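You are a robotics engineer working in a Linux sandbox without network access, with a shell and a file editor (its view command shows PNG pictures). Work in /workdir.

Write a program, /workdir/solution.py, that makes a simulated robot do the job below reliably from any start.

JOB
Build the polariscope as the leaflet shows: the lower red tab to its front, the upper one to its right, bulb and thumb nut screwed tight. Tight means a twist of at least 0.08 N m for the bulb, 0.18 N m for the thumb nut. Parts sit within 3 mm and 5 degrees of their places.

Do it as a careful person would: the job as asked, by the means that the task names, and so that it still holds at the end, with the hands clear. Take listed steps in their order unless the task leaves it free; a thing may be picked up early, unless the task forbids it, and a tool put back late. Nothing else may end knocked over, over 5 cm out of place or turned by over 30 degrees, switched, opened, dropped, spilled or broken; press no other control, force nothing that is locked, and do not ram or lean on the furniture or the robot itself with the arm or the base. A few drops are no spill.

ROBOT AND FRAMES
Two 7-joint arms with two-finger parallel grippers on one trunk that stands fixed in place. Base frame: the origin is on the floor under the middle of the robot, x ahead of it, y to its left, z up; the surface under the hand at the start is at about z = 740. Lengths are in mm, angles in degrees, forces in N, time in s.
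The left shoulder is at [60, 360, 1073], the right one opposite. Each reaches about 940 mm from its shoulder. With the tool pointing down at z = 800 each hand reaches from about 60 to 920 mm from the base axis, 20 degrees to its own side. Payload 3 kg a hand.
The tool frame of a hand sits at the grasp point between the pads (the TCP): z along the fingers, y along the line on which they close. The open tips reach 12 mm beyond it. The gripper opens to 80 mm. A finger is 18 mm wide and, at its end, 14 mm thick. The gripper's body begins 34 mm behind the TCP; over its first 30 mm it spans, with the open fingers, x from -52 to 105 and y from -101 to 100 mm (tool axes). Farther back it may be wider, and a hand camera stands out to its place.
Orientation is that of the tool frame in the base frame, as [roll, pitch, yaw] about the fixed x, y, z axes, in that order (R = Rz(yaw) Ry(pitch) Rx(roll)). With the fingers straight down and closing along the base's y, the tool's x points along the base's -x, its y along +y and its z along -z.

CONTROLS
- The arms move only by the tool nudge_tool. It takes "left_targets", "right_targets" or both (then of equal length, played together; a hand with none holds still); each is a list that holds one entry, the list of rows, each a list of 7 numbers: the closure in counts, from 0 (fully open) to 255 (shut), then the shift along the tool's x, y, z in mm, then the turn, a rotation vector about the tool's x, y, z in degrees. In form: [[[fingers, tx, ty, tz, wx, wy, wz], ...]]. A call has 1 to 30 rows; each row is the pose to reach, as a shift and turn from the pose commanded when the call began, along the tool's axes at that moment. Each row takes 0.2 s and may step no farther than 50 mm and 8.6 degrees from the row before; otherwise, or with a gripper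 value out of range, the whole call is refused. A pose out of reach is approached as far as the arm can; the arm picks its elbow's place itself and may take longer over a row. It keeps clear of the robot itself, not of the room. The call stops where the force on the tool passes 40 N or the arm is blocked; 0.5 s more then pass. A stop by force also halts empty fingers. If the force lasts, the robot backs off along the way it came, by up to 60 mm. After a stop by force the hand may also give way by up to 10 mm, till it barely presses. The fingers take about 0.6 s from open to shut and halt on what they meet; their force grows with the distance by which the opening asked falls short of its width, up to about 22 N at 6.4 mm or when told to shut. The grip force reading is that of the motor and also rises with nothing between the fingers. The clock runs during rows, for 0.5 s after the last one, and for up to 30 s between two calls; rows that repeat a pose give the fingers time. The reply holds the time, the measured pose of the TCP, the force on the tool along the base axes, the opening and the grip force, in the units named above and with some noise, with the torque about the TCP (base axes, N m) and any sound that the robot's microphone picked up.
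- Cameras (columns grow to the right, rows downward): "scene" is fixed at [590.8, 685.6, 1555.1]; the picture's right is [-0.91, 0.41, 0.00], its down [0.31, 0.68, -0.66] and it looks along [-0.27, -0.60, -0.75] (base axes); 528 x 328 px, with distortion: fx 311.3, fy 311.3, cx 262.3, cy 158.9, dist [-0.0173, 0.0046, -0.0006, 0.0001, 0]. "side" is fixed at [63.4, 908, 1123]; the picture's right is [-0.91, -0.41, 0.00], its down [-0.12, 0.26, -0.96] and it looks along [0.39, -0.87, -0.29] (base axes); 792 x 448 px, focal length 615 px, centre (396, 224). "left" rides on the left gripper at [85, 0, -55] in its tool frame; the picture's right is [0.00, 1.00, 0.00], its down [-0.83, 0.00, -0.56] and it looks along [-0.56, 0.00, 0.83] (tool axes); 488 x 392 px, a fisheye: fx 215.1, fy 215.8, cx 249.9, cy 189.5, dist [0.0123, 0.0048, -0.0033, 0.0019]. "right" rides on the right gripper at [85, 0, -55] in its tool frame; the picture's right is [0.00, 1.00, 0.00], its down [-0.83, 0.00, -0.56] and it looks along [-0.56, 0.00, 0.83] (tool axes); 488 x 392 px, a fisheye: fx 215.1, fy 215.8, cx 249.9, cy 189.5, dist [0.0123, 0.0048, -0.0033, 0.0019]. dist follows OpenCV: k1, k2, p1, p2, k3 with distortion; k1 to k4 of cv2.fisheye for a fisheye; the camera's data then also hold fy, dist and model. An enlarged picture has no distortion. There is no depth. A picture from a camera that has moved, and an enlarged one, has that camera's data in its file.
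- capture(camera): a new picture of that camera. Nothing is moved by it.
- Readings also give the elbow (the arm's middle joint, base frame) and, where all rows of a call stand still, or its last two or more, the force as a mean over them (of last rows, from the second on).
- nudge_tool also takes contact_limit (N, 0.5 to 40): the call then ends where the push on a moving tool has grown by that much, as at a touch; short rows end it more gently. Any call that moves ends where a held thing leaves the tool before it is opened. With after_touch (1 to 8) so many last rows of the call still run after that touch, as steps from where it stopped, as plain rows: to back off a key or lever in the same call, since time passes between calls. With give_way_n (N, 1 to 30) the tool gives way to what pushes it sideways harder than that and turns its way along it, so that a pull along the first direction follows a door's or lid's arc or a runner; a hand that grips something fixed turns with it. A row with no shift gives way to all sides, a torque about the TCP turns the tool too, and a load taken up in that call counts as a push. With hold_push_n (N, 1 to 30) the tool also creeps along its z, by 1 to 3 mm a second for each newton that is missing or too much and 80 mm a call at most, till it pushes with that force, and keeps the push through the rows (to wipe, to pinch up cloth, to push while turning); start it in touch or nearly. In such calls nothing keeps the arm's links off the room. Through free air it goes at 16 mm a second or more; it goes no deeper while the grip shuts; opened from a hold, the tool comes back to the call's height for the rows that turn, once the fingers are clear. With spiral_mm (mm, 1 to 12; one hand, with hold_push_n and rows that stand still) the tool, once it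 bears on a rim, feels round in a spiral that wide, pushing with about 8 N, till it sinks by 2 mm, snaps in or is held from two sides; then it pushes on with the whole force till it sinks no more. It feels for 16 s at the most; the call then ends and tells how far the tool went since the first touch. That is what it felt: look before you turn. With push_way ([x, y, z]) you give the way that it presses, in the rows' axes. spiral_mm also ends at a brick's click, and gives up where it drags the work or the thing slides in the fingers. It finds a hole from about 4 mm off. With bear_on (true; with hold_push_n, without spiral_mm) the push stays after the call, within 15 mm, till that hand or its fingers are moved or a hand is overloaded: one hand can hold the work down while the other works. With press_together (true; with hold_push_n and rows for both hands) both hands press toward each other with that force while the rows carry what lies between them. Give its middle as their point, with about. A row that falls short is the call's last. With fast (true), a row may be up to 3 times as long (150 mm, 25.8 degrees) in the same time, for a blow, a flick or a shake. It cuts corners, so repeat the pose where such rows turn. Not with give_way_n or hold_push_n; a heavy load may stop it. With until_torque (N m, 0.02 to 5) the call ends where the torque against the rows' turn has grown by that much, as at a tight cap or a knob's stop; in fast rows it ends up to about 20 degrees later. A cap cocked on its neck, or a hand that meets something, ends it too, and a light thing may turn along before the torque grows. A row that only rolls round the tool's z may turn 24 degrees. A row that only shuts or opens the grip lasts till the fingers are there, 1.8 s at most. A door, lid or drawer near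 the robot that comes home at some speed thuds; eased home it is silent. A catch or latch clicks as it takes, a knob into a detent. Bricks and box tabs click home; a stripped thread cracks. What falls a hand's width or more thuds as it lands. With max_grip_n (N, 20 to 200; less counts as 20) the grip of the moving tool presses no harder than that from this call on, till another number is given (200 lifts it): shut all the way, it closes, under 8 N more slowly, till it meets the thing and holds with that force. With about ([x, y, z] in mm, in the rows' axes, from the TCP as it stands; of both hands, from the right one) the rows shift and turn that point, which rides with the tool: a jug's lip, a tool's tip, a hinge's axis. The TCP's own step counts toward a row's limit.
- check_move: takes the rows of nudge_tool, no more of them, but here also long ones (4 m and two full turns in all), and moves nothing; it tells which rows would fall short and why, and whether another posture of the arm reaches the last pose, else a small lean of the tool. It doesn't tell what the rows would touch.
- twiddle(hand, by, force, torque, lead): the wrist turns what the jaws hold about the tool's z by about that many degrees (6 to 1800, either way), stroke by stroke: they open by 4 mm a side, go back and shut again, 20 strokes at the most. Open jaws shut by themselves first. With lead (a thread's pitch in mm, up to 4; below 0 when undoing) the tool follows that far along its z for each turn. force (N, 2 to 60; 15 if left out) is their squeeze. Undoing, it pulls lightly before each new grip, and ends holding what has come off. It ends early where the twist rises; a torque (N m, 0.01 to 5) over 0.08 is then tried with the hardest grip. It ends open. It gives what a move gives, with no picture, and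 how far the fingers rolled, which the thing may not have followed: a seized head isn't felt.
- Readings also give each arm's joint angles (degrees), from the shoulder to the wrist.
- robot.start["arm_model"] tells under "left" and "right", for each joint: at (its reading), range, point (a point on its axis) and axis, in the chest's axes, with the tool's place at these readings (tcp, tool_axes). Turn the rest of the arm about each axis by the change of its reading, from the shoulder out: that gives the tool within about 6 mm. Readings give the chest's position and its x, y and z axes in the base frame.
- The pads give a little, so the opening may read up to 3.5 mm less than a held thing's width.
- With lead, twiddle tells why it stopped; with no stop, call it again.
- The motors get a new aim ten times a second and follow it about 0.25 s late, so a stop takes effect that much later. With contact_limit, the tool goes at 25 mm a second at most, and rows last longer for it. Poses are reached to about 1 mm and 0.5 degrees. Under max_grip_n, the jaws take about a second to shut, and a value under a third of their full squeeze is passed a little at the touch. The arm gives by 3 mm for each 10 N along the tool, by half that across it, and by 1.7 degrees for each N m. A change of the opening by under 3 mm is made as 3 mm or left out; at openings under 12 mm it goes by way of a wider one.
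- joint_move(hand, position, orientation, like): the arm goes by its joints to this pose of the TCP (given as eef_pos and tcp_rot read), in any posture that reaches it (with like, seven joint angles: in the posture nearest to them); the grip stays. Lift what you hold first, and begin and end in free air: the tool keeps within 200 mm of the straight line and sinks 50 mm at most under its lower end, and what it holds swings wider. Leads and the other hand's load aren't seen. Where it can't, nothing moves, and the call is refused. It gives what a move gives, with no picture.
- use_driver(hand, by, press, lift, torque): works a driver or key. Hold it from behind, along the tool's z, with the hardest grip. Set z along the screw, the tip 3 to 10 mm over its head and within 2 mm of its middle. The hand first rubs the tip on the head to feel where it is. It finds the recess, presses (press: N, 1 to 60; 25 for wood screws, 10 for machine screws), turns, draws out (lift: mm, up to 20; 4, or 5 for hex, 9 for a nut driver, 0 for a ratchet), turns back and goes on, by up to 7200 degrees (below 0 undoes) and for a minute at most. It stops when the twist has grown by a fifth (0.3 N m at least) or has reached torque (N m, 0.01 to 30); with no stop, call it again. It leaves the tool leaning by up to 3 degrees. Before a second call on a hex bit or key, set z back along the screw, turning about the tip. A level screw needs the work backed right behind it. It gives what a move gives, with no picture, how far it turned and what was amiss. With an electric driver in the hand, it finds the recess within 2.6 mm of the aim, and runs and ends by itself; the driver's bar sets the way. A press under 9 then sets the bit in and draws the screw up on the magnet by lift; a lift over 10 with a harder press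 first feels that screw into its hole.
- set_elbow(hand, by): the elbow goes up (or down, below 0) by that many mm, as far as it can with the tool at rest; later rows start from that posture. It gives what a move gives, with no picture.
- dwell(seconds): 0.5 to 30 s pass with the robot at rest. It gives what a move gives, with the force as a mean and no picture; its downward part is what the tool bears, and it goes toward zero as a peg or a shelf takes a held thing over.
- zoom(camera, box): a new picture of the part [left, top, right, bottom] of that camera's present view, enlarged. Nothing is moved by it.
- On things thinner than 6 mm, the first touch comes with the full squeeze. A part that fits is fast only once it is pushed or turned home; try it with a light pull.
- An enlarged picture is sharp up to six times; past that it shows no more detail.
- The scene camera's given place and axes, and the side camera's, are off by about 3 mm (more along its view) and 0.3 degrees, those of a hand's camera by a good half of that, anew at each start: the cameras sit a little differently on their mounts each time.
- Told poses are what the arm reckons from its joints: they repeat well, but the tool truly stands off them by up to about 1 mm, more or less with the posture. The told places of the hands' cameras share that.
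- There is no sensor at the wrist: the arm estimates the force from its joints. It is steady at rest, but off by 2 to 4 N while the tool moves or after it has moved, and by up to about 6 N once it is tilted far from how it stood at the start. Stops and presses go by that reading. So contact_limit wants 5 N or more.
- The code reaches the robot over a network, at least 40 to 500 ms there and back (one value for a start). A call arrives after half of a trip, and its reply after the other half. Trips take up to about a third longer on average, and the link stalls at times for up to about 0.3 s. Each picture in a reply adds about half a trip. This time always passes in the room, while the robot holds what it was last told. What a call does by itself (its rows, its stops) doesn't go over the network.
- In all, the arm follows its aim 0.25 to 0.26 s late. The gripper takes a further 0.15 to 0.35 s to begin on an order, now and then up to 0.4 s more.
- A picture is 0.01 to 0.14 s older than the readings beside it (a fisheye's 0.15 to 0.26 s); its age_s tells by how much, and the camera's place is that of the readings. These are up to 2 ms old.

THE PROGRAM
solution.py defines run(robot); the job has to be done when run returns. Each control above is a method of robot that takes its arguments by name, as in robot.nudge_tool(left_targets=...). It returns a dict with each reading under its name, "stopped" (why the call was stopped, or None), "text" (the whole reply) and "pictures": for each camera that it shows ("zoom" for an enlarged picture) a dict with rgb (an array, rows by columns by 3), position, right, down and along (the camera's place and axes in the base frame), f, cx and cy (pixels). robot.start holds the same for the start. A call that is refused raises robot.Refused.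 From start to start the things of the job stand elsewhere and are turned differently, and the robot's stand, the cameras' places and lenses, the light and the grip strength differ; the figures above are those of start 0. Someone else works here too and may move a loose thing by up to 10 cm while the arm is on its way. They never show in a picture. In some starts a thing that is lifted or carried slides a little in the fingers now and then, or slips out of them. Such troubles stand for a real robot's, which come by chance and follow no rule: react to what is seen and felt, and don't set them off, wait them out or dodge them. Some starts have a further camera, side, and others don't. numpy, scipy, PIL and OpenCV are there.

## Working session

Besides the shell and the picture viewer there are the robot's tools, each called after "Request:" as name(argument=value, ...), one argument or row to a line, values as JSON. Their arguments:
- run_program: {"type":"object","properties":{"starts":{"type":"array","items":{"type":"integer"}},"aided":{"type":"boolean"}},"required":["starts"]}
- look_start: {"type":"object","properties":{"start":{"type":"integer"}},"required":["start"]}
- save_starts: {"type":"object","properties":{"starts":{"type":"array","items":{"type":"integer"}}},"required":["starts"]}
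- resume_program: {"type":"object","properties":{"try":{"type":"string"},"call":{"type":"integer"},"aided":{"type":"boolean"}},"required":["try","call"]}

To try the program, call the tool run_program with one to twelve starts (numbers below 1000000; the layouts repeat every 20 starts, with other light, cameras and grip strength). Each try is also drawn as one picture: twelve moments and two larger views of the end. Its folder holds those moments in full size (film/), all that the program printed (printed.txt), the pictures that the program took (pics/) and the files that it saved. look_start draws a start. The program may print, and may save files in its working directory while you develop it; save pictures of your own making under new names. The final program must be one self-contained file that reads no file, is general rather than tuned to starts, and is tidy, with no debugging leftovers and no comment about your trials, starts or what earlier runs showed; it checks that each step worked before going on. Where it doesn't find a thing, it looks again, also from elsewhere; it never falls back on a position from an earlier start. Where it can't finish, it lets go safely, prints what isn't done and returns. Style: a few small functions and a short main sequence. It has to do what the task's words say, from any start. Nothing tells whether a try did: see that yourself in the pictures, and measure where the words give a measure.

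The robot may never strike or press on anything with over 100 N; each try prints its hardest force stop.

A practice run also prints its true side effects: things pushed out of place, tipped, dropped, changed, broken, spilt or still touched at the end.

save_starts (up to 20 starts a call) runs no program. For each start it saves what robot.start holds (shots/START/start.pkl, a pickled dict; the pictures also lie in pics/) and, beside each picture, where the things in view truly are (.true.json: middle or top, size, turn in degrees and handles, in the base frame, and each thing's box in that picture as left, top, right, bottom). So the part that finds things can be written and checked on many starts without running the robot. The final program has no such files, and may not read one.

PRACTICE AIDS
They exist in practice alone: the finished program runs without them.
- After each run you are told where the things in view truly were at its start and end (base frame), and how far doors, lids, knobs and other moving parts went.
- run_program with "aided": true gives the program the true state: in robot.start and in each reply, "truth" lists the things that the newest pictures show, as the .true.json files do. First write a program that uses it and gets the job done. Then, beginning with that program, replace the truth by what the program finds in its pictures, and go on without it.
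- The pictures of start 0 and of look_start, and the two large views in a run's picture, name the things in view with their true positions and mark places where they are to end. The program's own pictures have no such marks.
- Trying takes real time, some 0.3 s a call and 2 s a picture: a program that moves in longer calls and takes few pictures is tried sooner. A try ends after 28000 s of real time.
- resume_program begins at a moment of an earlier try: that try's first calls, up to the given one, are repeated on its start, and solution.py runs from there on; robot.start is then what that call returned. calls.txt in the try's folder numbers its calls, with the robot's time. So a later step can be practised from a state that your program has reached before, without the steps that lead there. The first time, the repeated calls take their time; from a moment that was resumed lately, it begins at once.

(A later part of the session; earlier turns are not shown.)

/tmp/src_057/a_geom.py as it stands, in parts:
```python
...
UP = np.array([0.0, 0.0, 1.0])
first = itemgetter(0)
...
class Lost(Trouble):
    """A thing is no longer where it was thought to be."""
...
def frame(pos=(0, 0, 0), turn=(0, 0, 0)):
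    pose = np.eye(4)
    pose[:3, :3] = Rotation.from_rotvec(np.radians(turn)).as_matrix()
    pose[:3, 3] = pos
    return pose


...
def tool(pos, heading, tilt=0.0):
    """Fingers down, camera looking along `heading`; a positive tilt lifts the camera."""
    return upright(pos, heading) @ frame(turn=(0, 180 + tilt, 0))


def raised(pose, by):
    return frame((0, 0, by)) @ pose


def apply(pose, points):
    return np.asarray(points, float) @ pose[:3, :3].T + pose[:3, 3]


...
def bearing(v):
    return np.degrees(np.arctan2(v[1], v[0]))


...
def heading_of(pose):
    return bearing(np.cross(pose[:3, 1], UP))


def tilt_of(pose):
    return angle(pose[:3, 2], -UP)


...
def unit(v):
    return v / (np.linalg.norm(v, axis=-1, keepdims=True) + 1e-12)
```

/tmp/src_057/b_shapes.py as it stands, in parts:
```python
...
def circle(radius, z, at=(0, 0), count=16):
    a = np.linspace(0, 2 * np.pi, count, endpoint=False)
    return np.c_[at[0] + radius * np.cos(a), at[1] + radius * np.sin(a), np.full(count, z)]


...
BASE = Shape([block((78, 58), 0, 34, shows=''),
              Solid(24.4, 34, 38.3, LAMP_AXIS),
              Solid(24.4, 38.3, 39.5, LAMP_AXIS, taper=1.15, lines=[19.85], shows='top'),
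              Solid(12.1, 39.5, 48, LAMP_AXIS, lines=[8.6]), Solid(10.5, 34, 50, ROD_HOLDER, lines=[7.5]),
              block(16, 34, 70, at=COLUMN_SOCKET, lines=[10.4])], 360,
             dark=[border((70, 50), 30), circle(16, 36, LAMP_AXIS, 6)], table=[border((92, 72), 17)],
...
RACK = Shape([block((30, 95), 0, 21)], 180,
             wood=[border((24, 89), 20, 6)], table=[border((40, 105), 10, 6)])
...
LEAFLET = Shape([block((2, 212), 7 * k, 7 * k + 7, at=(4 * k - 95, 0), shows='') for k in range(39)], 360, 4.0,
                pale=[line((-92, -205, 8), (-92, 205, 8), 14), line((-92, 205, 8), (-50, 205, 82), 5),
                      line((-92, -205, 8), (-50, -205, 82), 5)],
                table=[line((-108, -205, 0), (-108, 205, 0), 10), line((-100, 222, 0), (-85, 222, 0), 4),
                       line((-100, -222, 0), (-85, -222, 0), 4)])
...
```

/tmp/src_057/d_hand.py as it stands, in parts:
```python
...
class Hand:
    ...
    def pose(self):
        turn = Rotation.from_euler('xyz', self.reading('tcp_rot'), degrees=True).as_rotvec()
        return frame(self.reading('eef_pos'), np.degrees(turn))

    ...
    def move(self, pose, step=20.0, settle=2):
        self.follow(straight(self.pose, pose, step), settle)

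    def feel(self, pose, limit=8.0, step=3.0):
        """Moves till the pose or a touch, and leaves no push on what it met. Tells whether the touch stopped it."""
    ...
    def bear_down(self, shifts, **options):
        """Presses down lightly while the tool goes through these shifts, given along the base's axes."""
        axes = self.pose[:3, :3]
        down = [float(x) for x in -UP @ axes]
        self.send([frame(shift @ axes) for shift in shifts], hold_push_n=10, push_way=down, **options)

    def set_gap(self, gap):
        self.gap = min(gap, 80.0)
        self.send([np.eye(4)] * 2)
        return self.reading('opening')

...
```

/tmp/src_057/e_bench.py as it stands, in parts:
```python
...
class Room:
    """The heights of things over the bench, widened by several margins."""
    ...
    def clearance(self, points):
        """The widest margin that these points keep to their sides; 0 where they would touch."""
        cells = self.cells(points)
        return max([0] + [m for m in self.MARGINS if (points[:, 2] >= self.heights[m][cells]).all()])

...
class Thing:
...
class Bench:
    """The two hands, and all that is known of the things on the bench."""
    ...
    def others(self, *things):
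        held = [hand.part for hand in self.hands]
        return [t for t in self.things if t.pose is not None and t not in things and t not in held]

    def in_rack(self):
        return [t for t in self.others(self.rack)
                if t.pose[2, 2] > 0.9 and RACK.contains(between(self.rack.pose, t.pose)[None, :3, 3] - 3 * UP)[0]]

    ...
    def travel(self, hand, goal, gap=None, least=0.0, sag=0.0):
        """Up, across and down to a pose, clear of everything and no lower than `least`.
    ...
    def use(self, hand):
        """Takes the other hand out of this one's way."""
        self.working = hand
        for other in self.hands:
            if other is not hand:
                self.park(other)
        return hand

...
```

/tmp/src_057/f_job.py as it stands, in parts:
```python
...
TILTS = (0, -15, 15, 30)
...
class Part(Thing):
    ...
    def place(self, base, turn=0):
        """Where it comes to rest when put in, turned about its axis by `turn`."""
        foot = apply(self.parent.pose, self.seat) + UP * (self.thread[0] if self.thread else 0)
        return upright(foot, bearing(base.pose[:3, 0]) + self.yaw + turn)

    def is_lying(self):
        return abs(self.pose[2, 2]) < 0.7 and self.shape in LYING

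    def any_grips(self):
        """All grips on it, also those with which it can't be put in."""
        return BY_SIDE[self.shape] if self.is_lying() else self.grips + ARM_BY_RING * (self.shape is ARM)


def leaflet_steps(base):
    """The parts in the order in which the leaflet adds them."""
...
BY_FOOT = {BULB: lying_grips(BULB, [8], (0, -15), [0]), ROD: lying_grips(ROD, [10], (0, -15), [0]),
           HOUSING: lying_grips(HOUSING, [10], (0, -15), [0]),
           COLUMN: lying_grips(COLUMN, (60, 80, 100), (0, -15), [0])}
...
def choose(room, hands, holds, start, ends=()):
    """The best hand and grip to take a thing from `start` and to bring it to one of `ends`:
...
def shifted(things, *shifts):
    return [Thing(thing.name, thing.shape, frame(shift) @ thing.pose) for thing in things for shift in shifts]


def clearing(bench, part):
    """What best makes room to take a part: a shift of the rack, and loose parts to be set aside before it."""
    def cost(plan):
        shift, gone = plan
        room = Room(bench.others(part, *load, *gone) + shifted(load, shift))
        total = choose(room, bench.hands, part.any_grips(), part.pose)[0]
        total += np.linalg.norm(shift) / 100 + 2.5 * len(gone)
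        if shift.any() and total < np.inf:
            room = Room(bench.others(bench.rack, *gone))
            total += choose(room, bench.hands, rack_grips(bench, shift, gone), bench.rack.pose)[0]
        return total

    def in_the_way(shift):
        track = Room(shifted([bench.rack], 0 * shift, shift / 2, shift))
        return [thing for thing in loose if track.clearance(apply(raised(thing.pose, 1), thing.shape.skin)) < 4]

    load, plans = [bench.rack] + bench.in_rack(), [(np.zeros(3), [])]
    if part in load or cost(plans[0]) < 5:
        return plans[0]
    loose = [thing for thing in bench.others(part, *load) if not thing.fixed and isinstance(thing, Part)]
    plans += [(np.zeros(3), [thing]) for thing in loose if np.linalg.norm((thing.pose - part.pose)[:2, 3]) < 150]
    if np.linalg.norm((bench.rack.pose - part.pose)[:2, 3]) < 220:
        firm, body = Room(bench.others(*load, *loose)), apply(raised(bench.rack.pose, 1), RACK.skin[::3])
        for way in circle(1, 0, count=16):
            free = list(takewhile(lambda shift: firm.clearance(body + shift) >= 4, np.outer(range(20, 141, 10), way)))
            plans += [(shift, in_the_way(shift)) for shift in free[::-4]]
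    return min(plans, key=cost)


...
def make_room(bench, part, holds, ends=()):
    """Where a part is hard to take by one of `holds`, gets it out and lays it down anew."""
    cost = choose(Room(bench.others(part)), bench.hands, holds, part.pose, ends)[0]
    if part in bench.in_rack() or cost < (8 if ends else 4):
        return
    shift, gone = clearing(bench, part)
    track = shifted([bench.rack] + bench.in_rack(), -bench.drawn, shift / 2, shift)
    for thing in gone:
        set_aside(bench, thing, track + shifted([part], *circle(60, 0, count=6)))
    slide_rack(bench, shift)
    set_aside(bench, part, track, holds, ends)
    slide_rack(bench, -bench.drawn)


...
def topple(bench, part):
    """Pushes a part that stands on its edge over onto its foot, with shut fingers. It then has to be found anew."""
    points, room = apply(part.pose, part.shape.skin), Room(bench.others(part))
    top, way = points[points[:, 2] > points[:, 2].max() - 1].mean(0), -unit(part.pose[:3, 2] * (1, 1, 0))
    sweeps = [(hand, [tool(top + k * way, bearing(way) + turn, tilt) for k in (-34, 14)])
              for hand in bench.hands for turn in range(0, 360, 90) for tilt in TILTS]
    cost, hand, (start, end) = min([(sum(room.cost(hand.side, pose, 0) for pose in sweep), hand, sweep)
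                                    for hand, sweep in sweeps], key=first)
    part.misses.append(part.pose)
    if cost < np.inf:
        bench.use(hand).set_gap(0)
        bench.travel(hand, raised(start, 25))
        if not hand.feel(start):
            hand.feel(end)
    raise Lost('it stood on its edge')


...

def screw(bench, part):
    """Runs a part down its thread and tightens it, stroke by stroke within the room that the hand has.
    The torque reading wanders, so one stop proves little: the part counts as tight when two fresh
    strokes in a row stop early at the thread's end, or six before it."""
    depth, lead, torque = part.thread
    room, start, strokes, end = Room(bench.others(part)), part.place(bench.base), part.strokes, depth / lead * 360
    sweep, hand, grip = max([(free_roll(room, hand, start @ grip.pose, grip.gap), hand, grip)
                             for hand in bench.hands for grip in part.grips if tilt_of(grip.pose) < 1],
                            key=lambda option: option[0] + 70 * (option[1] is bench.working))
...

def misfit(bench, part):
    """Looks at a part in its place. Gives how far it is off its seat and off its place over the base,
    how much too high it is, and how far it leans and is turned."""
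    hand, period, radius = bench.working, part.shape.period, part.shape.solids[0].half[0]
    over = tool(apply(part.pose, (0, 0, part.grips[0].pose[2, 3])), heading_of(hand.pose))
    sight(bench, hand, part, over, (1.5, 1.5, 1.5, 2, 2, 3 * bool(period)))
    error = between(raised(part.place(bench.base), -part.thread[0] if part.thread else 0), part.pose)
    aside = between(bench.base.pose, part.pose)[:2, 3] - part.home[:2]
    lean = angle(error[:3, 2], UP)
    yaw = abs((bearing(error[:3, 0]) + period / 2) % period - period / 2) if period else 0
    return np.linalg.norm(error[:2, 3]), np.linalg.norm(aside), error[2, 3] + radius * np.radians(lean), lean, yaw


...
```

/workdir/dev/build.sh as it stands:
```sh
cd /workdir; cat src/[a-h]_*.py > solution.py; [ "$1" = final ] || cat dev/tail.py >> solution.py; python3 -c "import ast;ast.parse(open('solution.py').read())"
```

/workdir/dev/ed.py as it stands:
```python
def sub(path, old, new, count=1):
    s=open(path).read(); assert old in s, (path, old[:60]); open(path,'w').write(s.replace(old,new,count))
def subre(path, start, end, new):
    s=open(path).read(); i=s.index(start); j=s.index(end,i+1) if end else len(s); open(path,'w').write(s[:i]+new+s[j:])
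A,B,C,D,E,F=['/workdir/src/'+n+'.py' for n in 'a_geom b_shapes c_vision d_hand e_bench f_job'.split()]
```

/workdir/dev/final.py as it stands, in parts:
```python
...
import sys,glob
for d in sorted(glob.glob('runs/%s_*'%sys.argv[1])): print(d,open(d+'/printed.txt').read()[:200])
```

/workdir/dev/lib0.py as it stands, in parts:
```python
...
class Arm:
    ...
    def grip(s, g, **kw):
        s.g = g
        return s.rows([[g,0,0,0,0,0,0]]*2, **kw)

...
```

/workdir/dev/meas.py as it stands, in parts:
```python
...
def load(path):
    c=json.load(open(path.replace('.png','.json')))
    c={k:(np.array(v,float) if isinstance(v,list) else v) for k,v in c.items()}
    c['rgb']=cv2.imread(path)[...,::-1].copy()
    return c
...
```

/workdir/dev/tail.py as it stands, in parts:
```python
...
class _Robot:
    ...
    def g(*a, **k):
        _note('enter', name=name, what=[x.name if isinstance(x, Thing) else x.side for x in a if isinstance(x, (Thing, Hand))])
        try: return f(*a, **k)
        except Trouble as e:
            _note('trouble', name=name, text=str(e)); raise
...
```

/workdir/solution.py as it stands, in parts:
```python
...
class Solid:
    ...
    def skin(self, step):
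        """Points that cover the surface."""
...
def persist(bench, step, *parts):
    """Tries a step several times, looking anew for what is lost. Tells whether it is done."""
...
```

```bash
cd /workdir; python3 - <<'EOF'
from PIL import Image
ims=[Image.open(f'runs/057_start145/pics/{n}_zoom.png').convert('RGB') for n in ('042','057','049')]
print([i.size for i in ims])
h=600; ims=[i.resize((int(i.width*h/i.height),h)) for i in ims]
o=Image.new('RGB',(sum(i.width for i in ims),h)); x=0
for i in ims: o.paste(i,(x,0)); x+=i.width
o.save('/tmp/m145.png')
import pickle, numpy as np
np.set_printoptions(precision=2, suppress=True)
L=pickle.load(open('runs/057_start145/log.pkl','rb'))
for e in L:
    if e['kind']=='survey':
        print(e['n'])
        for k in ('base','rack','leaflet','bulb','column','rod'): 
            p=e['poses'][k]; print('  ',k,p[:3,3],'x',p[:3,0],'z',p[:3,2])
EOF
```

```text
[(488, 488), (488, 488), (488, 488)]
15
   base [569.38 -30.05 740.  ] x [ 1. -0.  0.] z [-0.  0.  1.]
   rack [ 606.21 -264.83  740.  ] x [ 0.99  0.14 -0.  ] z [0. 0. 1.]
   leaflet [ 844. -120.  740.] x [1. 0. 0.] z [0. 0. 1.]
   bulb [ 655.   -143.83  753.  ] x [ 0. -0. -1.] z [-0.73  0.68 -0.  ]
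   column [ 597.29 -200.63  746.  ] x [ 0.99  0.14 -0.  ] z [ 0. -0.  1.]
   rod [ 614.59 -324.83  746.  ] x [0.99 0.14 0.  ] z [-0. -0.  1.]
44
   base [570.87 -31.52 740.  ] x [1. 0. 0.] z [-0. -0.  1.]
   rack [ 591.35 -279.71  740.  ] x [0.99 0.14 0.  ] z [-0. -0.  1.]
   leaflet [ 844. -120.  740.] x [1. 0. 0.] z [0. 0. 1.]
   bulb [ 576.93 -131.72  753.  ] x [ 0. -0. -1.] z [-0.8  0.6 -0. ]
   column [ 582.74 -215.36  746.  ] x [ 0.99  0.14 -0.  ] z [0. 0. 1.]
   rod [ 600.13 -339.18  746.  ] x [0.99 0.14 0.  ] z [-0. -0.  1.]
```

View /tmp/m145.png

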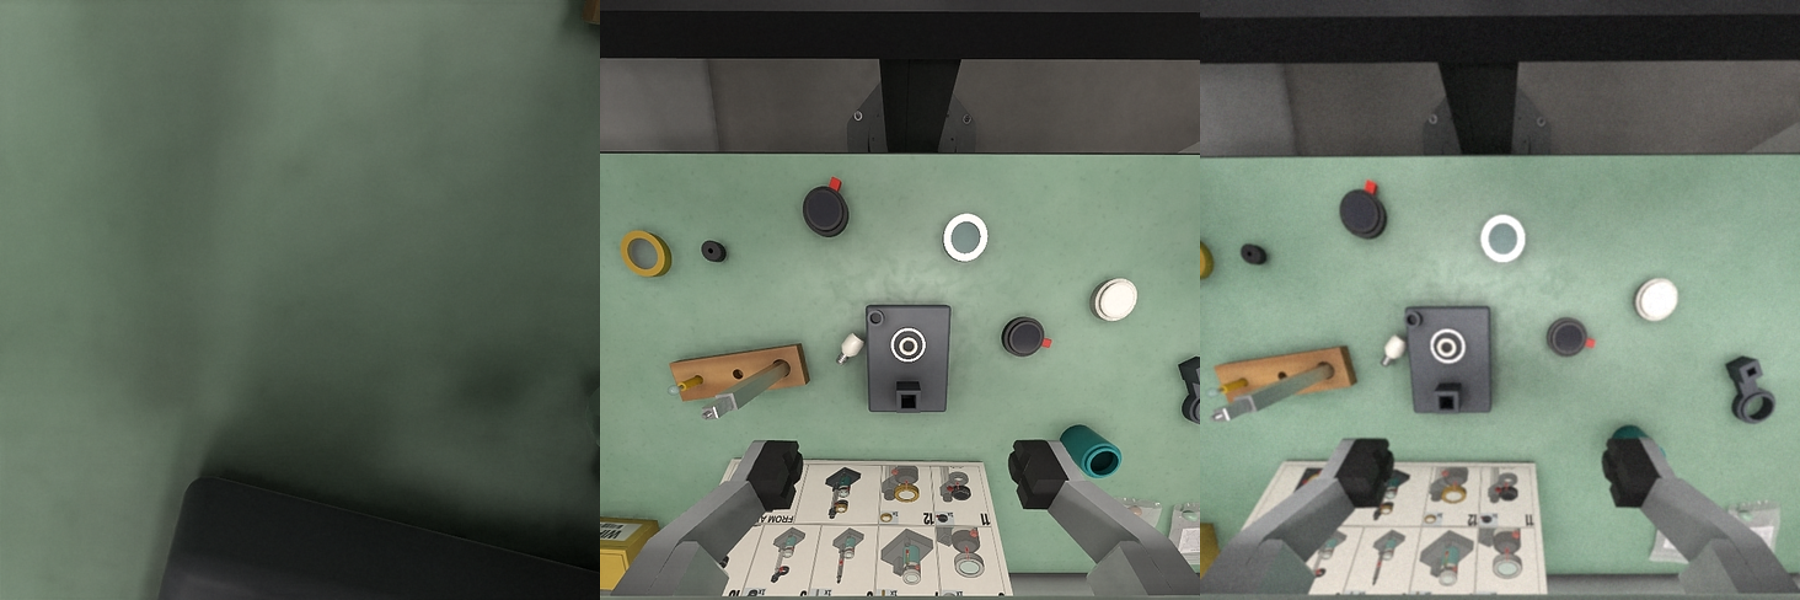

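```bash
cd /workdir; grep -H "is not where it was" runs/0{2,3,4,5}*/printed.txt | sed 's#runs/##; s#/printed.txt##' | awk -F: '{print $1, $2}' | uniq | awk '{$1=""; print}' | sort | uniq -c | sort -rn; ls runs | wc -l; ls dev; ls shots | head -30
```

```text
      9  bulb
      7  lamp housing
      4  upper filter
      4  thumb nut
      3  stage
      3  column
      2  magnifier
      2  lower filter
      2  filter arm the filter arm is not where it was
      2  filter arm
      1  rod
      1  diffuser
193
acc.py
acc2.py
aside.py
build.sh
bulbfit.py
centring.py
col.py
collect.py
cover.py
d1.py
d2.py
d3.py
d4.py
data.py
det.py
det2.py
det3.py
dim2.py
dimfit.py
ed.py
elbow.py
est_0.pkl
est_1.pkl
est_10.pkl
est_11.pkl
est_12.pkl
est_13.pkl
est_14.pkl
est_15.pkl
est_16.pkl
est_17.pkl
est_18.pkl
est_19.pkl
est_2.pkl
est_3.pkl
est_4.pkl
est_5.pkl
est_6.pkl
est_7.pkl
est_8.pkl
est_9.pkl
exp1.py
exp2.py
final.py
fing.py
fing2.py
fing3.py
hist.py
layouts.py
lib0.py
limits.py
low.py
map.py
meas.py
moved.py
odd.py
plan.py
plan2.py
plan3.py
plan4.py
plan5.py
plan6.py
plan7.py
plan8.py
plan9.py
probe2.py
prop.py
rel.py
res.py
resume.py
rnd.py
sheet.py
show.py
stats.py
strokes.py
sv.py
svall.py
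svp.py
t1.py
tail.py
vis.py
wall.py
0
1
10
11
12
13
14
15
16
17
18
19
2
3
4
5
6
7
8
9
```

```bash
cd /workdir; cat > dev/moved.py <<'EOF'
"""Which things changed place between the first two surveys of a logged run, and how near they came to others."""
import glob, pickle, sys, numpy as np
exec(''.join(open(f).read() for f in sorted(glob.glob('/workdir/src/[a-h]_*.py'))))
shapes = {p.name: p.shape for p in leaflet_steps(Thing('base', BASE))}; shapes.update(base=BASE, rack=RACK)
from scipy.spatial import cKDTree
seen = set()
for f in sorted(glob.glob('runs/*/log.pkl')):
    start = f.split('start')[1].split('/')[0]
    try: L = pickle.load(open(f, 'rb'))
    except Exception: continue
    S = [e for e in L if e['kind'] == 'survey']
    T = [e for e in L if e['kind'] == 'trouble']
    if len(S) < 2 or not T or 'not where' not in T[0]['text'] or start in seen: continue
    name = T[0]['text'][4:].split(' is not')[0]
    after = [s for s in S if s['n'] > T[0]['n']]
    if not after or name not in S[0]['poses']: continue
    seen.add(start)
    a, b = S[0]['poses'][name], after[0]['poses'][name]
    if a is None or b is None: continue
    pts = apply(b, shapes[name].skin)[:, :2]
    gaps = sorted((cKDTree(apply(p, shapes[k].skin)[:, :2]).query(pts)[0].min(), k) for k, p in after[0]['poses'].items() if k != name and k in shapes and p is not None)
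    print(f.split('/')[1], name, 'moved', np.round((b - a)[:2, 3]), 'dist %.0f' % np.linalg.norm((b - a)[:2, 3]), 'nearest %.0f %s' % gaps[0])
EOF
python3 dev/moved.py
```

```text
Traceback (most recent call last):
  File "/workdir/dev/moved.py", line 11, in <module>
    S = [e for e in L if e['kind'] == 'survey']
                         ~^^^^^^^^
KeyError: 'kind'
```

```bash
cd /workdir; sed -i "s/    S = \[e for e in L if/    L = [e for e in L if isinstance(e, dict) and 'kind' in e]\n    S = [e for e in L if/" dev/moved.py; python3 dev/moved.py; cat dev/plan9.py; cat dev/layouts.py
```

```text
022_start10 diffuser moved [-17.  66.] dist 68 nearest 17 filter arm
023_start5 lower filter moved [163. 282.] dist 326 nearest 84 base
025_start13 bulb moved [-11. -36.] dist 38 nearest 0 rack
025_start9 thumb nut moved [-44. -69.] dist 82 nearest 220 rack
028_start14 thumb nut moved [-18.  60.] dist 63 nearest 49 rack
028_start19 bulb moved [-287. -298.] dist 413 nearest 118 magnifier
028_start3 magnifier moved [-5. 80.] dist 80 nearest 111 rack
028_start4 lamp housing moved [-71.  -6.] dist 71 nearest 57 upper filter
033_start51 lamp housing moved [41. 31.] dist 51 nearest 15 filter arm
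034_start42 lamp housing moved [ 22. -56.] dist 60 nearest 48 base
034_start46 lamp housing moved [-59.  19.] dist 62 nearest 32 upper filter
035_start68 bulb moved [-81.  19.] dist 83 nearest 63 base
037_start75 bulb moved [ 180. -177.] dist 252 nearest 57 rack
037_start78 lamp housing moved [-73.  -2.] dist 73 nearest 33 base
041_start82 bulb moved [ 77. -45.] dist 89 nearest 31 rack
041_start83 stage moved [ 55. -46.] dist 71 nearest 71 upper filter
041_start87 thumb nut moved [-32. -58.] dist 66 nearest 153 magnifier
044_start123 stage moved [25. 57.] dist 62 nearest 82 filter arm
050_start132 thumb nut moved [-13.  82.] dist 84 nearest 30 rack
057_start145 bulb moved [-78.  12.] dist 79 nearest 4 base
057_start154 lamp housing moved [64.  5.] dist 64 nearest 52 stage
from plan import *
import collections
other=collections.defaultdict(list)
for d in RUNS:
    for t in things(d):
        if true_pose(t)[0] is None: other[t['name']].append(t['centre'][:2])
for k,v in other.items():
    v=np.array(v); print(k,len(v),v.min(0),v.max(0), 'min|y| for x<650:',np.abs(v[v[:,0]<650][:,1]).min() if (v[:,0]<650).any() else None)
c=hand_cloud(41)
for i in (0,1,2,5,8,10,11,14,15,16,18,19):
    b,parts=mk(RUNS[i]); p=parts[0]; room=Room(b.others(p)); out=[]
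    for T in (35,40,45):
        g=np.linalg.inv(LYING)@tool((2,0,17),0,T)
        seat=min((room.cost(k,p.place(b.base,t)@g,c),k[0],t,room.clearance(apply(p.place(b.base,t)@g,c))) for t in range(0,360,15) for k in ('left','right'))
        out.append('T%d seat %.1f %s'%(T,seat[0],seat[1:]))
    for k in ('left','right'):
        pick=min((room.cost(k,upright((x,y,740),h)@LYING@g,c),x,y,h) for x in range(300,560,60) for y in range(-400,401,80) for h in range(0,360,45))
        out.append('%s pick %.1f %s'%(k[0],pick[0],pick[1:]))
    print(i,' | '.join(out),flush=True)
import json,glob,numpy as np
def truth(s):
    out={}
    for f in glob.glob(f'shots/{s%20}/pics/*.true.json'):
        t=json.load(open(f))
        for x in (t if isinstance(t,list) else t['things']):
            out[(x['name'],tuple(x['centre']))]=x
    return list(out.values())
if __name__=='__main__':
  for s in range(20):
    T=truth(s); b=[t for t in T if t['name']=='polariscope base'][0]['centre']
    L=np.array([60,360]);R=np.array([60,-360])
    print(s,'base',b[:2],'dL %.0f dR %.0f'%(np.linalg.norm(b[:2]-L+[45,0]),np.linalg.norm(b[:2]-R+[45,0])),end=' | ')
    for t in T:
        c=np.array(t['centre'][:2]); dl,dr=np.linalg.norm(c-L),np.linalg.norm(c-R)
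        if t['name'] in('leaflet','sample bag','polariscope base'): continue
        if min(dl,dr)<340 or min(dl,dr)>690: print(t['name'].split()[-1] if 'ring' not in t['name'] else t['name'].split()[0],c.astype(int),'%.0f/%.0f'%(dl,dr),end='; ')
    print()
  for s in range(20):
    T=truth(s); b=np.array([t for t in T if t['name']=='polariscope base'][0]['centre'])
    print(s,[(t['name'][:6],(np.array(t['centre'])-b)[:2].astype(int).tolist(),t['yaw']) for t in T if t['name'] in('leaflet','sample bag') or 'wipe' in t['name']], 'ymin',min(t['centre'][1]-b[1] for t in T),'xmax',max(t['centre'][0]-b[0] for t in T if t['name'] not in('leaflet','sample bag') and 'wipe' not in t['name']))
  print(set(t['name'] for s in range(20) for t in truth(s)))
```

```bash
cd /workdir; nproc; cat > dev/mc.py <<'EOF'
"""Monte Carlo: each loose part, at its turn, moved 50-100 mm to a free spot. Is there a plan to take it?"""
import glob, pickle, sys, numpy as np
from multiprocessing import Pool
exec(''.join(open(f).read() for f in sorted(glob.glob('/workdir/src/[a-h]_*.py'))))
class H:
    def __init__(s, side): s.side, s.part = side, None
def layouts():
    out = {}
    for f in sorted(glob.glob('/workdir/runs/0[45]*/log.pkl')):
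        k = int(f.split('start')[1].split('/')[0]) % 20
        S = [e for e in pickle.load(open(f, 'rb')) if e['kind'] == 'survey']
        if S and S[0]['n'] < 25 and all(p is not None for p in S[0]['poses'].values()): out[k] = S[0]['poses']
    return out
try: LAY = pickle.load(open('/tmp/lay.pkl', 'rb'))
except Exception: LAY = layouts(); pickle.dump(LAY, open('/tmp/lay.pkl', 'wb'))
def state(k, i):
    b = Bench.__new__(Bench); b.hands = [H('left'), H('right')]; b.drawn = np.zeros(3)
    b.base, b.leaflet, b.rack = Thing('base', BASE), Thing('leaflet', LEAFLET), Thing('rack', RACK)
    parts = leaflet_steps(b.base); b.things = [b.base, b.leaflet, b.rack] + parts
    for t in b.things: t.pose = LAY[k][t.name].copy()
    for p in parts[:i]:
        p.pose = raised(p.place(b.base), -p.thread[0] if p.thread else 0); p.fixed = True
    return b, parts[i]
def feasible(b, p):
    holds = BY_FOOT[p.shape] if p.is_lying() else p.grips
    ends = () if p.is_lying() else [p.place(b.base, t) for t in range(0, 360, p.shape.period or 15)]
    cost = choose(Room(b.others(p)), b.hands, holds, p.pose, ends)[0]
    if cost < (8 if ends else 4): return 'direct', cost
    shift, gone = clearing(b, p); load = [b.rack] + b.in_rack()
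    c = choose(Room(b.others(p, *load, *gone) + shifted(load, shift)), b.hands, p.any_grips(), p.pose)[0]
    if c == np.inf: return 'NONE', c
    return 'rack' if shift.any() else 'aside' if gone else 'regrip', c
def one(job):
    k, i, seed = job; rng = np.random.default_rng(seed * 1000 + k * 20 + i)
    b, p = state(k, i)
    if p in b.in_rack(): return None
    room, was = Room(b.others(p)), p.pose
    for _ in range(100):
        a, r = rng.uniform(0, 2 * np.pi), rng.uniform(50, 100)
        p.pose = frame((r * np.cos(a), r * np.sin(a), 0)) @ was
        if room.clearance(apply(p.pose, p.shape.skin) * (1, 1, 0) + 741 * UP) >= 2: break
    return (k, i, p.name, p.pose, *feasible(b, p))
if __name__ == '__main__':
    n = int(sys.argv[1]); which = [int(x) for x in sys.argv[2:]] or [0, 1, 2, 3, 4, 7, 8, 9, 10]
    with Pool() as pool: R = [r for r in pool.map(one, [(k, i, s) for k in LAY for i in which for s in range(n)], 4) if r]
    import collections
    print(len(LAY), 'layouts')
    for i in which: print([r[2] for r in R if r[1] == i][:1], dict(collections.Counter(r[4] for r in R if r[1] == i)))
    pickle.dump(R, open('/tmp/mc_%s.pkl' % '_'.join(map(str, which)), 'wb'))
EOF
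time timeout 550 python3 dev/mc.py 3
```

```text
2
20 layouts
['bulb'] {'direct': 16, 'NONE': 2, 'rack': 8, 'regrip': 10}
['lamp housing'] {'direct': 60}
['diffuser'] {'direct': 59, 'regrip': 1}
['lower filter'] {'direct': 58, 'NONE': 2}
['stage'] {'direct': 60}
['filter arm'] {'direct': 59, 'NONE': 1}
['thumb nut'] {'direct': 60}
['upper filter'] {'direct': 55, 'NONE': 1, 'regrip': 4}
['magnifier'] {'direct': 60}
real	5m11.912s
user	9m18.489s
sys	0m9.265s
```

```bash
cd /workdir; cat > dev/mc2.py <<'EOF'
"""Collect moved-part cases with no direct grip at all (cheap test), then test `clearing` on them."""
from mc import *
def tight(job):
    k, i, seed = job; rng = np.random.default_rng(seed * 1000 + k * 20 + i + 777)
    b, p = state(k, i)
    if p in b.in_rack(): return []
    room, was, out = Room(b.others(p)), p.pose, []
    load = [b.rack] + b.in_rack(); bare = Room(b.others(p, *load))
    for _ in range(12):
        a, r = rng.uniform(0, 2 * np.pi), rng.uniform(50, 100)
        p.pose = frame((r * np.cos(a), r * np.sin(a), 0)) @ was
        if room.clearance(apply(p.pose, p.shape.skin) * (1, 1, 0) + 741 * UP) < 2: continue
        ok = any(room.cost(h.side, p.pose @ g.pose, g.gap) < np.inf for g in p.any_grips() for h in b.hands)
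        out.append((k, i, p.name, p.pose, 'ok' if ok else feasible(b, p)[0]))
    return out
if __name__ == '__main__':
    import collections
    which = [0, 1, 2, 3, 4, 7, 8, 9, 10]
    with Pool() as pool: R = sum(pool.map(tight, [(k, i, s) for k in LAY for i in which for s in range(3 if i == 0 else 1)], 2), [])
    for i in which: print([r[2] for r in R if r[1] == i][:1], dict(collections.Counter(r[4] for r in R if r[1] == i)))
    pickle.dump([r for r in R if r[4] == 'NONE'], open('/tmp/none.pkl', 'wb'))
EOF
cd dev; time timeout 570 python3 mc2.py
```

```text
['bulb'] {'ok': 172, 'NONE': 5, 'rack': 24, 'aside': 1}
['lamp housing'] {'ok': 151, 'NONE': 2}
['diffuser'] {'ok': 210}
['lower filter'] {'ok': 187, 'rack': 2, 'NONE': 6}
['stage'] {'ok': 197}
['filter arm'] {'ok': 230}
['thumb nut'] {'ok': 212}
['upper filter'] {'ok': 206, 'NONE': 2}
['magnifier'] {'ok': 216, 'NONE': 2}
real	5m56.197s
user	11m3.294s
sys	0m13.246s
```

```bash
cd /workdir/dev; cat > mcshow.py <<'EOF'
from mc import *
R = pickle.load(open('/tmp/none.pkl', 'rb')) + [r for r in pickle.load(open('/tmp/mc_0_1_2_3_4_7_8_9_10.pkl', 'rb')) if r[4] == 'NONE']
pickle.dump(R, open('/tmp/none_all.pkl', 'wb'))
tiles = []
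for n, (k, i, name, pose, *_) in enumerate(R):
    b, p = state(k, i); p.pose = pose; im = np.full((260, 260, 3), 255, np.uint8)
    for t in b.others() :
        P = apply(t.pose, t.shape.skin); P = P[np.argsort(P[:, 2])]
        u = np.rint(130 - (P[:, 1] - pose[1, 3]) * 0.6).astype(int); v = np.rint(130 - (P[:, 0] - pose[0, 3]) * 0.6).astype(int)
        for a, c, z in zip(u, v, P[:, 2]):
            g = int(np.clip(210 - (z - 740) * 1.2, 0, 255)); cv2.circle(im, (int(a), int(c)), 1, (0, 0, 255) if t is p else (g, g, g), -1)
    cv2.putText(im, '%d L%d %s %d,%d' % (n, k, name[:7], *pose[:2, 3]), (3, 254), 0, 0.45, (200, 0, 0)); im[0] = im[:, 0] = 0; tiles.append(im)
tiles += [tiles[0] * 0] * (-len(tiles) % 6)
cv2.imwrite('/tmp/none.png', np.vstack([np.hstack(tiles[j:j + 6]) for j in range(0, len(tiles), 6)]))
EOF
python3 mcshow.py
```

```text
(no output)
```

View /tmp/none.png

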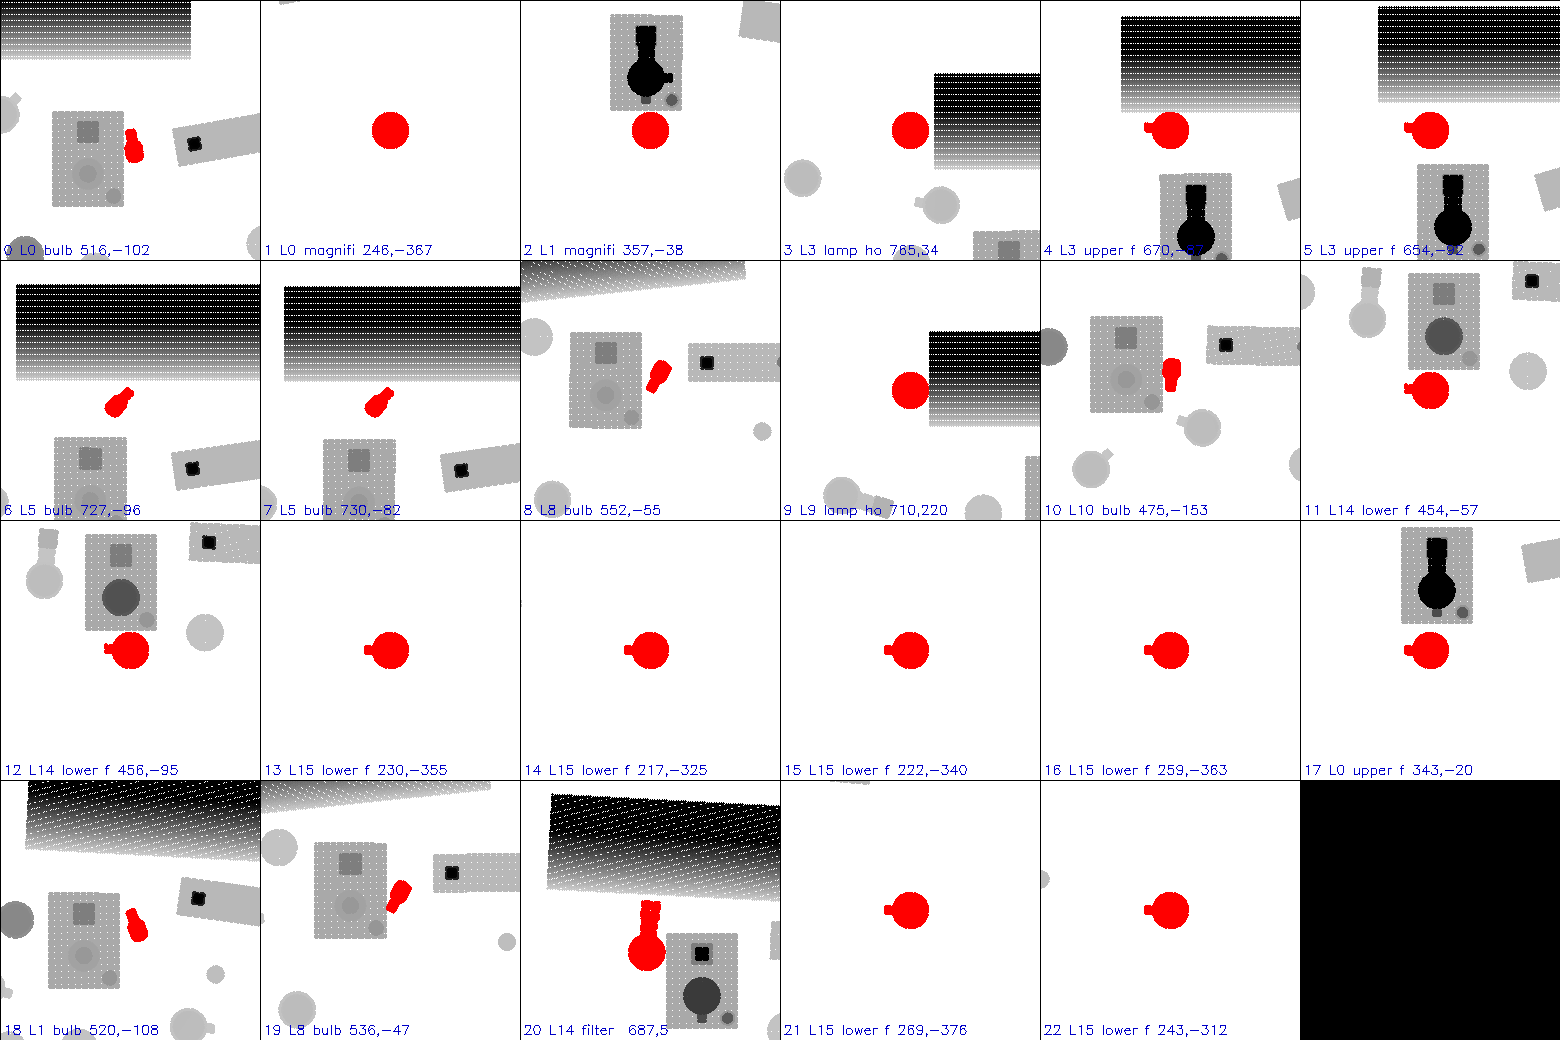

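```bash
cd /workdir/dev; python3 - <<'EOF'
from ed import *
sub(F, '''    """What best makes room to take a part: a shift of the rack, and loose parts to be set aside before it."""
''', '''    """What best makes room to take a part: its cost, a shift of the rack, and loose parts to be set aside first."""
''')
sub(F, '''    def cost(plan):
        shift, gone = plan
        room =''', '''    def rated(shift, gone):
        room =''')
sub(F, '''        return total

    def in_the_way''', '''        return total, shift, gone

    def in_the_way''')
sub(F, '''    load, plans = [bench.rack] + bench.in_rack(), [(np.zeros(3), [])]
    if part in load or cost(plans[0]) < 5:
        return plans[0]
    loose = [thing for thing in bench.others(part, *load) if not thing.fixed and isinstance(thing, Part)]
    plans += [(np.zeros(3), [thing]) for thing in loose if np.linalg.norm((thing.pose - part.pose)[:2, 3]) < 150]
''', '''    load, still = [bench.rack] + bench.in_rack(), np.zeros(3)
    plans = [rated(still, [])]
    if plans[0][0] < 5:
        return plans[0]
    loose = [thing for thing in bench.others(part, *load) if not thing.fixed and isinstance(thing, Part)]
    plans += [rated(still, [thing]) for thing in loose if np.linalg.norm((thing.pose - part.pose)[:2, 3]) < 150]
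''')
sub(F, '''            plans += [(shift, in_the_way(shift)) for shift in free[::-4]]
    return min(plans, key=cost)
''', '''            plans += [rated(shift, in_the_way(shift)) for shift in free[::-4]]
    return min(plans, key=first)


def sweep(room, hands, start, end, headings):
    """The best way for shut fingers from one point to another: its cost, the hand and the two tool poses."""
    options = [(hand, tool(start, heading, tilt), tool(end, heading, tilt))
               for hand in hands for heading in headings for tilt in (*TILTS, 45)]
    return min([(room.cost(hand.side, a, 0) + room.cost(hand.side, b, 0), hand, a, b) for hand, a, b in options],
               key=first)


def best_drag(bench, part):
    """The sweep of fingers on a part's top that brings it to where it is best taken. A lying one goes lengthwise."""
    room, points = Room(bench.others(part)), apply(part.pose, part.shape.skin)
    rackless = Room(bench.others(part, bench.rack, *bench.in_rack()))
    top, core = points[points[:, 2] > points[:, 2].max() - 0.5], 0.8 * points + 0.2 * points.mean(0)
    options = [(np.inf, None, None, None)]
    for way in unit(np.outer((1, -1), part.pose[:3, 2] * (1, 1, 0))) if part.is_lying() else circle(1, 0, count=8):
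        spot = top.mean(0) + 0.4 * np.ptp(top @ way) * way + 12 * UP
        free = list(takewhile(lambda shift: room.clearance(core + shift) >= 2, np.outer(range(15, 106, 10), way)))
        for shift in free[::-3]:
            cost, *how = sweep(room, bench.hands, spot, spot + shift, range(0, 360, 30))
            if cost < np.inf:
                taking = [choose(r, bench.hands, part.any_grips(), frame(shift) @ part.pose)[0] for r in (room, rackless)]
                options.append((cost + min(taking[0], taking[1] + 6), *how))
    return min(options, key=first)


def drag_out(bench, part):
    """Draws a part out of a place that is too tight for any grip. It then has to be found anew."""
    cost, hand, start, end = best_drag(bench, part)
    if cost < np.inf:
        bench.use(hand).set_gap(0)
        bench.travel(hand, raised(start, 25))
        if hand.feel(raised(start, -4), step=2):
            hand.bear_down(np.linspace(0, (end - start)[:3, 3], 25))
        hand.move(raised(hand.pose, 25), 8)
    part.trail = [part.pose]
    raise Lost('no hand had room to take it')
''')
sub(F, '''    shift, gone = clearing(bench, part)
''', '''    cost, shift, gone = clearing(bench, part)
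    if cost == np.inf:
        drag_out(bench, part)
''')
sub(F, '''    points, room = apply(part.pose, part.shape.skin), Room(bench.others(part))
    top, way = points[points[:, 2] > points[:, 2].max() - 1].mean(0), -unit(part.pose[:3, 2] * (1, 1, 0))
    sweeps = [(hand, [tool(top + k * way, bearing(way) + turn, tilt) for k in (-34, 14)])
              for hand in bench.hands for turn in range(0, 360, 90) for tilt in TILTS]
    cost, hand, (start, end) = min([(sum(room.cost(hand.side, pose, 0) for pose in sweep), hand, sweep)
                                    for hand, sweep in sweeps], key=first)
''', '''    points, room = apply(part.pose, part.shape.skin), Room(bench.others(part))
    top, way = points[points[:, 2] > points[:, 2].max() - 1].mean(0), -unit(part.pose[:3, 2] * (1, 1, 0))
    headings = bearing(way) + np.arange(0, 360, 90)
    cost, hand, start, end = sweep(room, bench.hands, top - 34 * way, top + 14 * way, headings)
''')
s=open(F).read()
i=s.index('def screw('); j=s.index('def misfit(')
s=s[:i]+s[i:j].replace('sweep','roll')+s[j:]
open(F,'w').write(s)
EOF
sed -n '/^def screw/,/^def misfit/p' ../src/f_job.py
sed -i 's/    shift, gone = clearing(b, p)/    _, shift, gone = clearing(b, p)/' mc.py
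cat > mc3.py <<'EOF'
from mc import *
import time
def go(r):
    k, i, name, pose = r[:4]
    b, p = state(k, i); p.pose = pose; t = time.process_time()
    cost, hand, a, e = best_drag(b, p); t = time.process_time() - t
    if cost == np.inf: return 'L%d %s no drag (%.0fs)' % (k, name, t)
    p.pose = frame((e - a)[:3, 3]) @ pose
    return 'L%d %s cost %.1f %s head %.0f tilt %.0f shift %s (%.0fs) -> %s' % (k, name, cost, hand.side, heading_of(a), tilt_of(a), np.round((e - a)[:2, 3]), t, feasible(b, p))
if __name__ == '__main__':
    R = pickle.load(open('/tmp/none_all.pkl', 'rb'))
    S = [e for e in pickle.load(open('/workdir/runs/057_start145/log.pkl', 'rb')) if e['kind'] == 'survey']
    R.append((5, 0, 'bulb', S[1]['poses']['bulb']))
    with Pool() as pool:
        for n, s in enumerate(pool.map(go, R, 1)): print(n, s)
EOF
time timeout 560 python3 mc3.py
```

```text
def screw(bench, part):
    """Runs a part down its thread and tightens it, stroke by stroke within the room that the hand has.
    The torque reading wanders, so one stop proves little: the part counts as tight when two fresh
    strokes in a row stop early at the thread's end, or six before it."""
    depth, lead, torque = part.thread
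    room, start, strokes, end = Room(bench.others(part)), part.place(bench.base), part.strokes, depth / lead * 360
    roll, hand, grip = max([(free_roll(room, hand, start @ grip.pose, grip.gap), hand, grip)
                             for hand in bench.hands for grip in part.grips if tilt_of(grip.pose) < 1],
                            key=lambda option: option[0] + 70 * (option[1] is bench.working))
    if roll < 45:
        raise Trouble('no hand has room to turn it')

    def now():
        return raised(start, -min(lead * sum(strokes) / 360, depth))

    bench.travel(bench.use(hand), raised(start @ grip.pose, 25), grip.gap)
    reach(hand, now(), grip)
    while sum(strokes) + roll < end - 60:
        strokes.append(roll)
        if hand.spin(roll, lead):
            raise Trouble('it does not turn')
    while sum(strokes) < end + 1000:
        hand.move(now() @ grip.pose, settle=0)
        close_on(hand, part, grip)
        strokes.append(hand.tighten(roll, lead, torque))
        let_go(hand)
        if max(strokes[-2 if sum(strokes) > end + 5 else -6:]) < 30:
            return
    raise Trouble('it does not get tight')


def misfit(bench, part):
0 L0 bulb cost 5.9 left head -90 tilt 0 shift [-103.  -18.] (2s) -> ('regrip', np.float64(1.4588200143065069))
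1 L0 magnifier cost 7.2 right head 0 tilt 45 shift [105.   0.] (16s) -> ('direct', np.float64(5.1425177093167544))
2 L1 magnifier cost 3.2 left head -30 tilt 0 shift [-45.   0.] (10s) -> ('direct', np.float64(2.9866177664655287))
3 L3 lamp housing cost 3.9 left head -30 tilt 15 shift [-53.  53.] (9s) -> ('direct', np.float64(2.7540907476854515))
4 L3 upper filter cost 3.9 left head 0 tilt 0 shift [  0. 105.] (3s) -> ('direct', np.float64(4.656058575727438))
5 L3 upper filter cost 3.2 left head 0 tilt 0 shift [  0. 105.] (3s) -> ('direct', np.float64(3.3809725492782334))
6 L5 bulb cost 4.4 right head 0 tilt 0 shift [-11.  10.] (1s) -> ('regrip', np.float64(2.7335579052376677))
7 L5 bulb cost 3.6 right head 0 tilt 0 shift [-18.  17.] (1s) -> ('regrip', np.float64(1.9604101970287011))
8 L8 bulb cost 15.3 left head -90 tilt 0 shift [13. -7.] (1s) -> ('rack', np.float64(2.9807458346440883))
9 L9 lamp housing cost 5.0 left head -30 tilt 15 shift [  0. 105.] (7s) -> ('direct', np.float64(1.9364878362470903))
10 L10 bulb cost 8.9 right head 90 tilt 0 shift [105.  -6.] (2s) -> ('regrip', np.float64(3.283128573822838))
11 L14 lower filter cost 2.4 left head -30 tilt 0 shift [-53.  53.] (9s) -> ('direct', np.float64(3.109575086595384))
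12 L14 lower filter cost 2.7 right head 30 tilt 0 shift [-74.  74.] (8s) -> ('direct', np.float64(3.1509798658330346))
13 L15 lower filter cost 8.2 right head 0 tilt 45 shift [105.   0.] (11s) -> ('direct', np.float64(5.693739401919794))
14 L15 lower filter cost 8.8 right head 0 tilt 45 shift [105.   0.] (11s) -> ('direct', np.float64(6.18615684080187))
15 L15 lower filter cost 8.6 right head 0 tilt 45 shift [105.   0.] (10s) -> ('direct', np.float64(5.966432981914863))
16 L15 lower filter cost 7.4 right head 0 tilt 45 shift [ 74. -74.] (12s) -> ('direct', np.float64(5.299569705114451))
17 L0 upper filter cost 3.1 left head -30 tilt 0 shift [-45.   0.] (9s) -> ('direct', np.float64(3.748733732747831))
18 L1 bulb cost 3.1 right head 90 tilt 0 shift [-71. -25.] (2s) -> ('regrip', np.float64(1.1613494478239574))
19 L8 bulb no drag (1s)
20 L14 filter arm cost 4.0 left head 0 tilt 0 shift [  0. 105.] (4s) -> ('direct', np.float64(4.095378897981224))
21 L15 lower filter cost 7.1 right head 0 tilt 45 shift [ 74. -74.] (13s) -> ('direct', np.float64(5.099262040588473))
22 L15 lower filter cost 7.5 right head 0 tilt 45 shift [105.   0.] (13s) -> ('direct', np.float64(5.759236217526703))
23 L5 bulb cost 7.2 right head 60 tilt 15 shift [ 20. -15.] (1s) -> ('regrip', np.float64(2.6866346655226367))
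real	1m35.819s
user	3m8.659s
sys	0m0.925s
```

```bash
cd /workdir/dev; python3 - <<'EOF'
from ed import *
sub(F, '''                             for hand in bench.hands for grip in part.grips if tilt_of(grip.pose) < 1],
                            key=lambda option: option[0] + 70''', '''                            for hand in bench.hands for grip in part.grips if tilt_of(grip.pose) < 1],
                           key=lambda option: option[0] + 70''')
EOF
cd ..; sh dev/build.sh; cat > /tmp/harness_drag.py <<'EOF'
def _run(robot):
    bench = Bench(robot); parts = leaflet_steps(bench.base); bench.things += parts
    persist(bench, prepare)
    _best = best_drag; plan = {}
    def bd(bench, part):
        plan['p'] = _best(bench, part); return plan['p']
    globals()['best_drag'] = bd
    for part in parts:
        if part in bench.in_rack(): continue
        was = part.pose
        try: drag_out(bench, part)
        except Trouble as e:
            cost, hand, a, b = plan['p']
            if hand is None: print(part.name, 'no plan'); continue
            part.pose = frame((b - a)[:3, 3]) @ was
            print(part.name, 'tilt %.0f' % tilt_of(a), 'shift', np.round((b - a)[:2, 3]), 'aim', np.round(apply(part.pose, part.shape.skin.mean(0))[:2]), 'hand went', np.round((hand.pose - a)[:2, 3]), e)
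    persist(bench, finish)
EOF
cat /tmp/harness_drag.py >> solution.py
```

```text
(no output)
```

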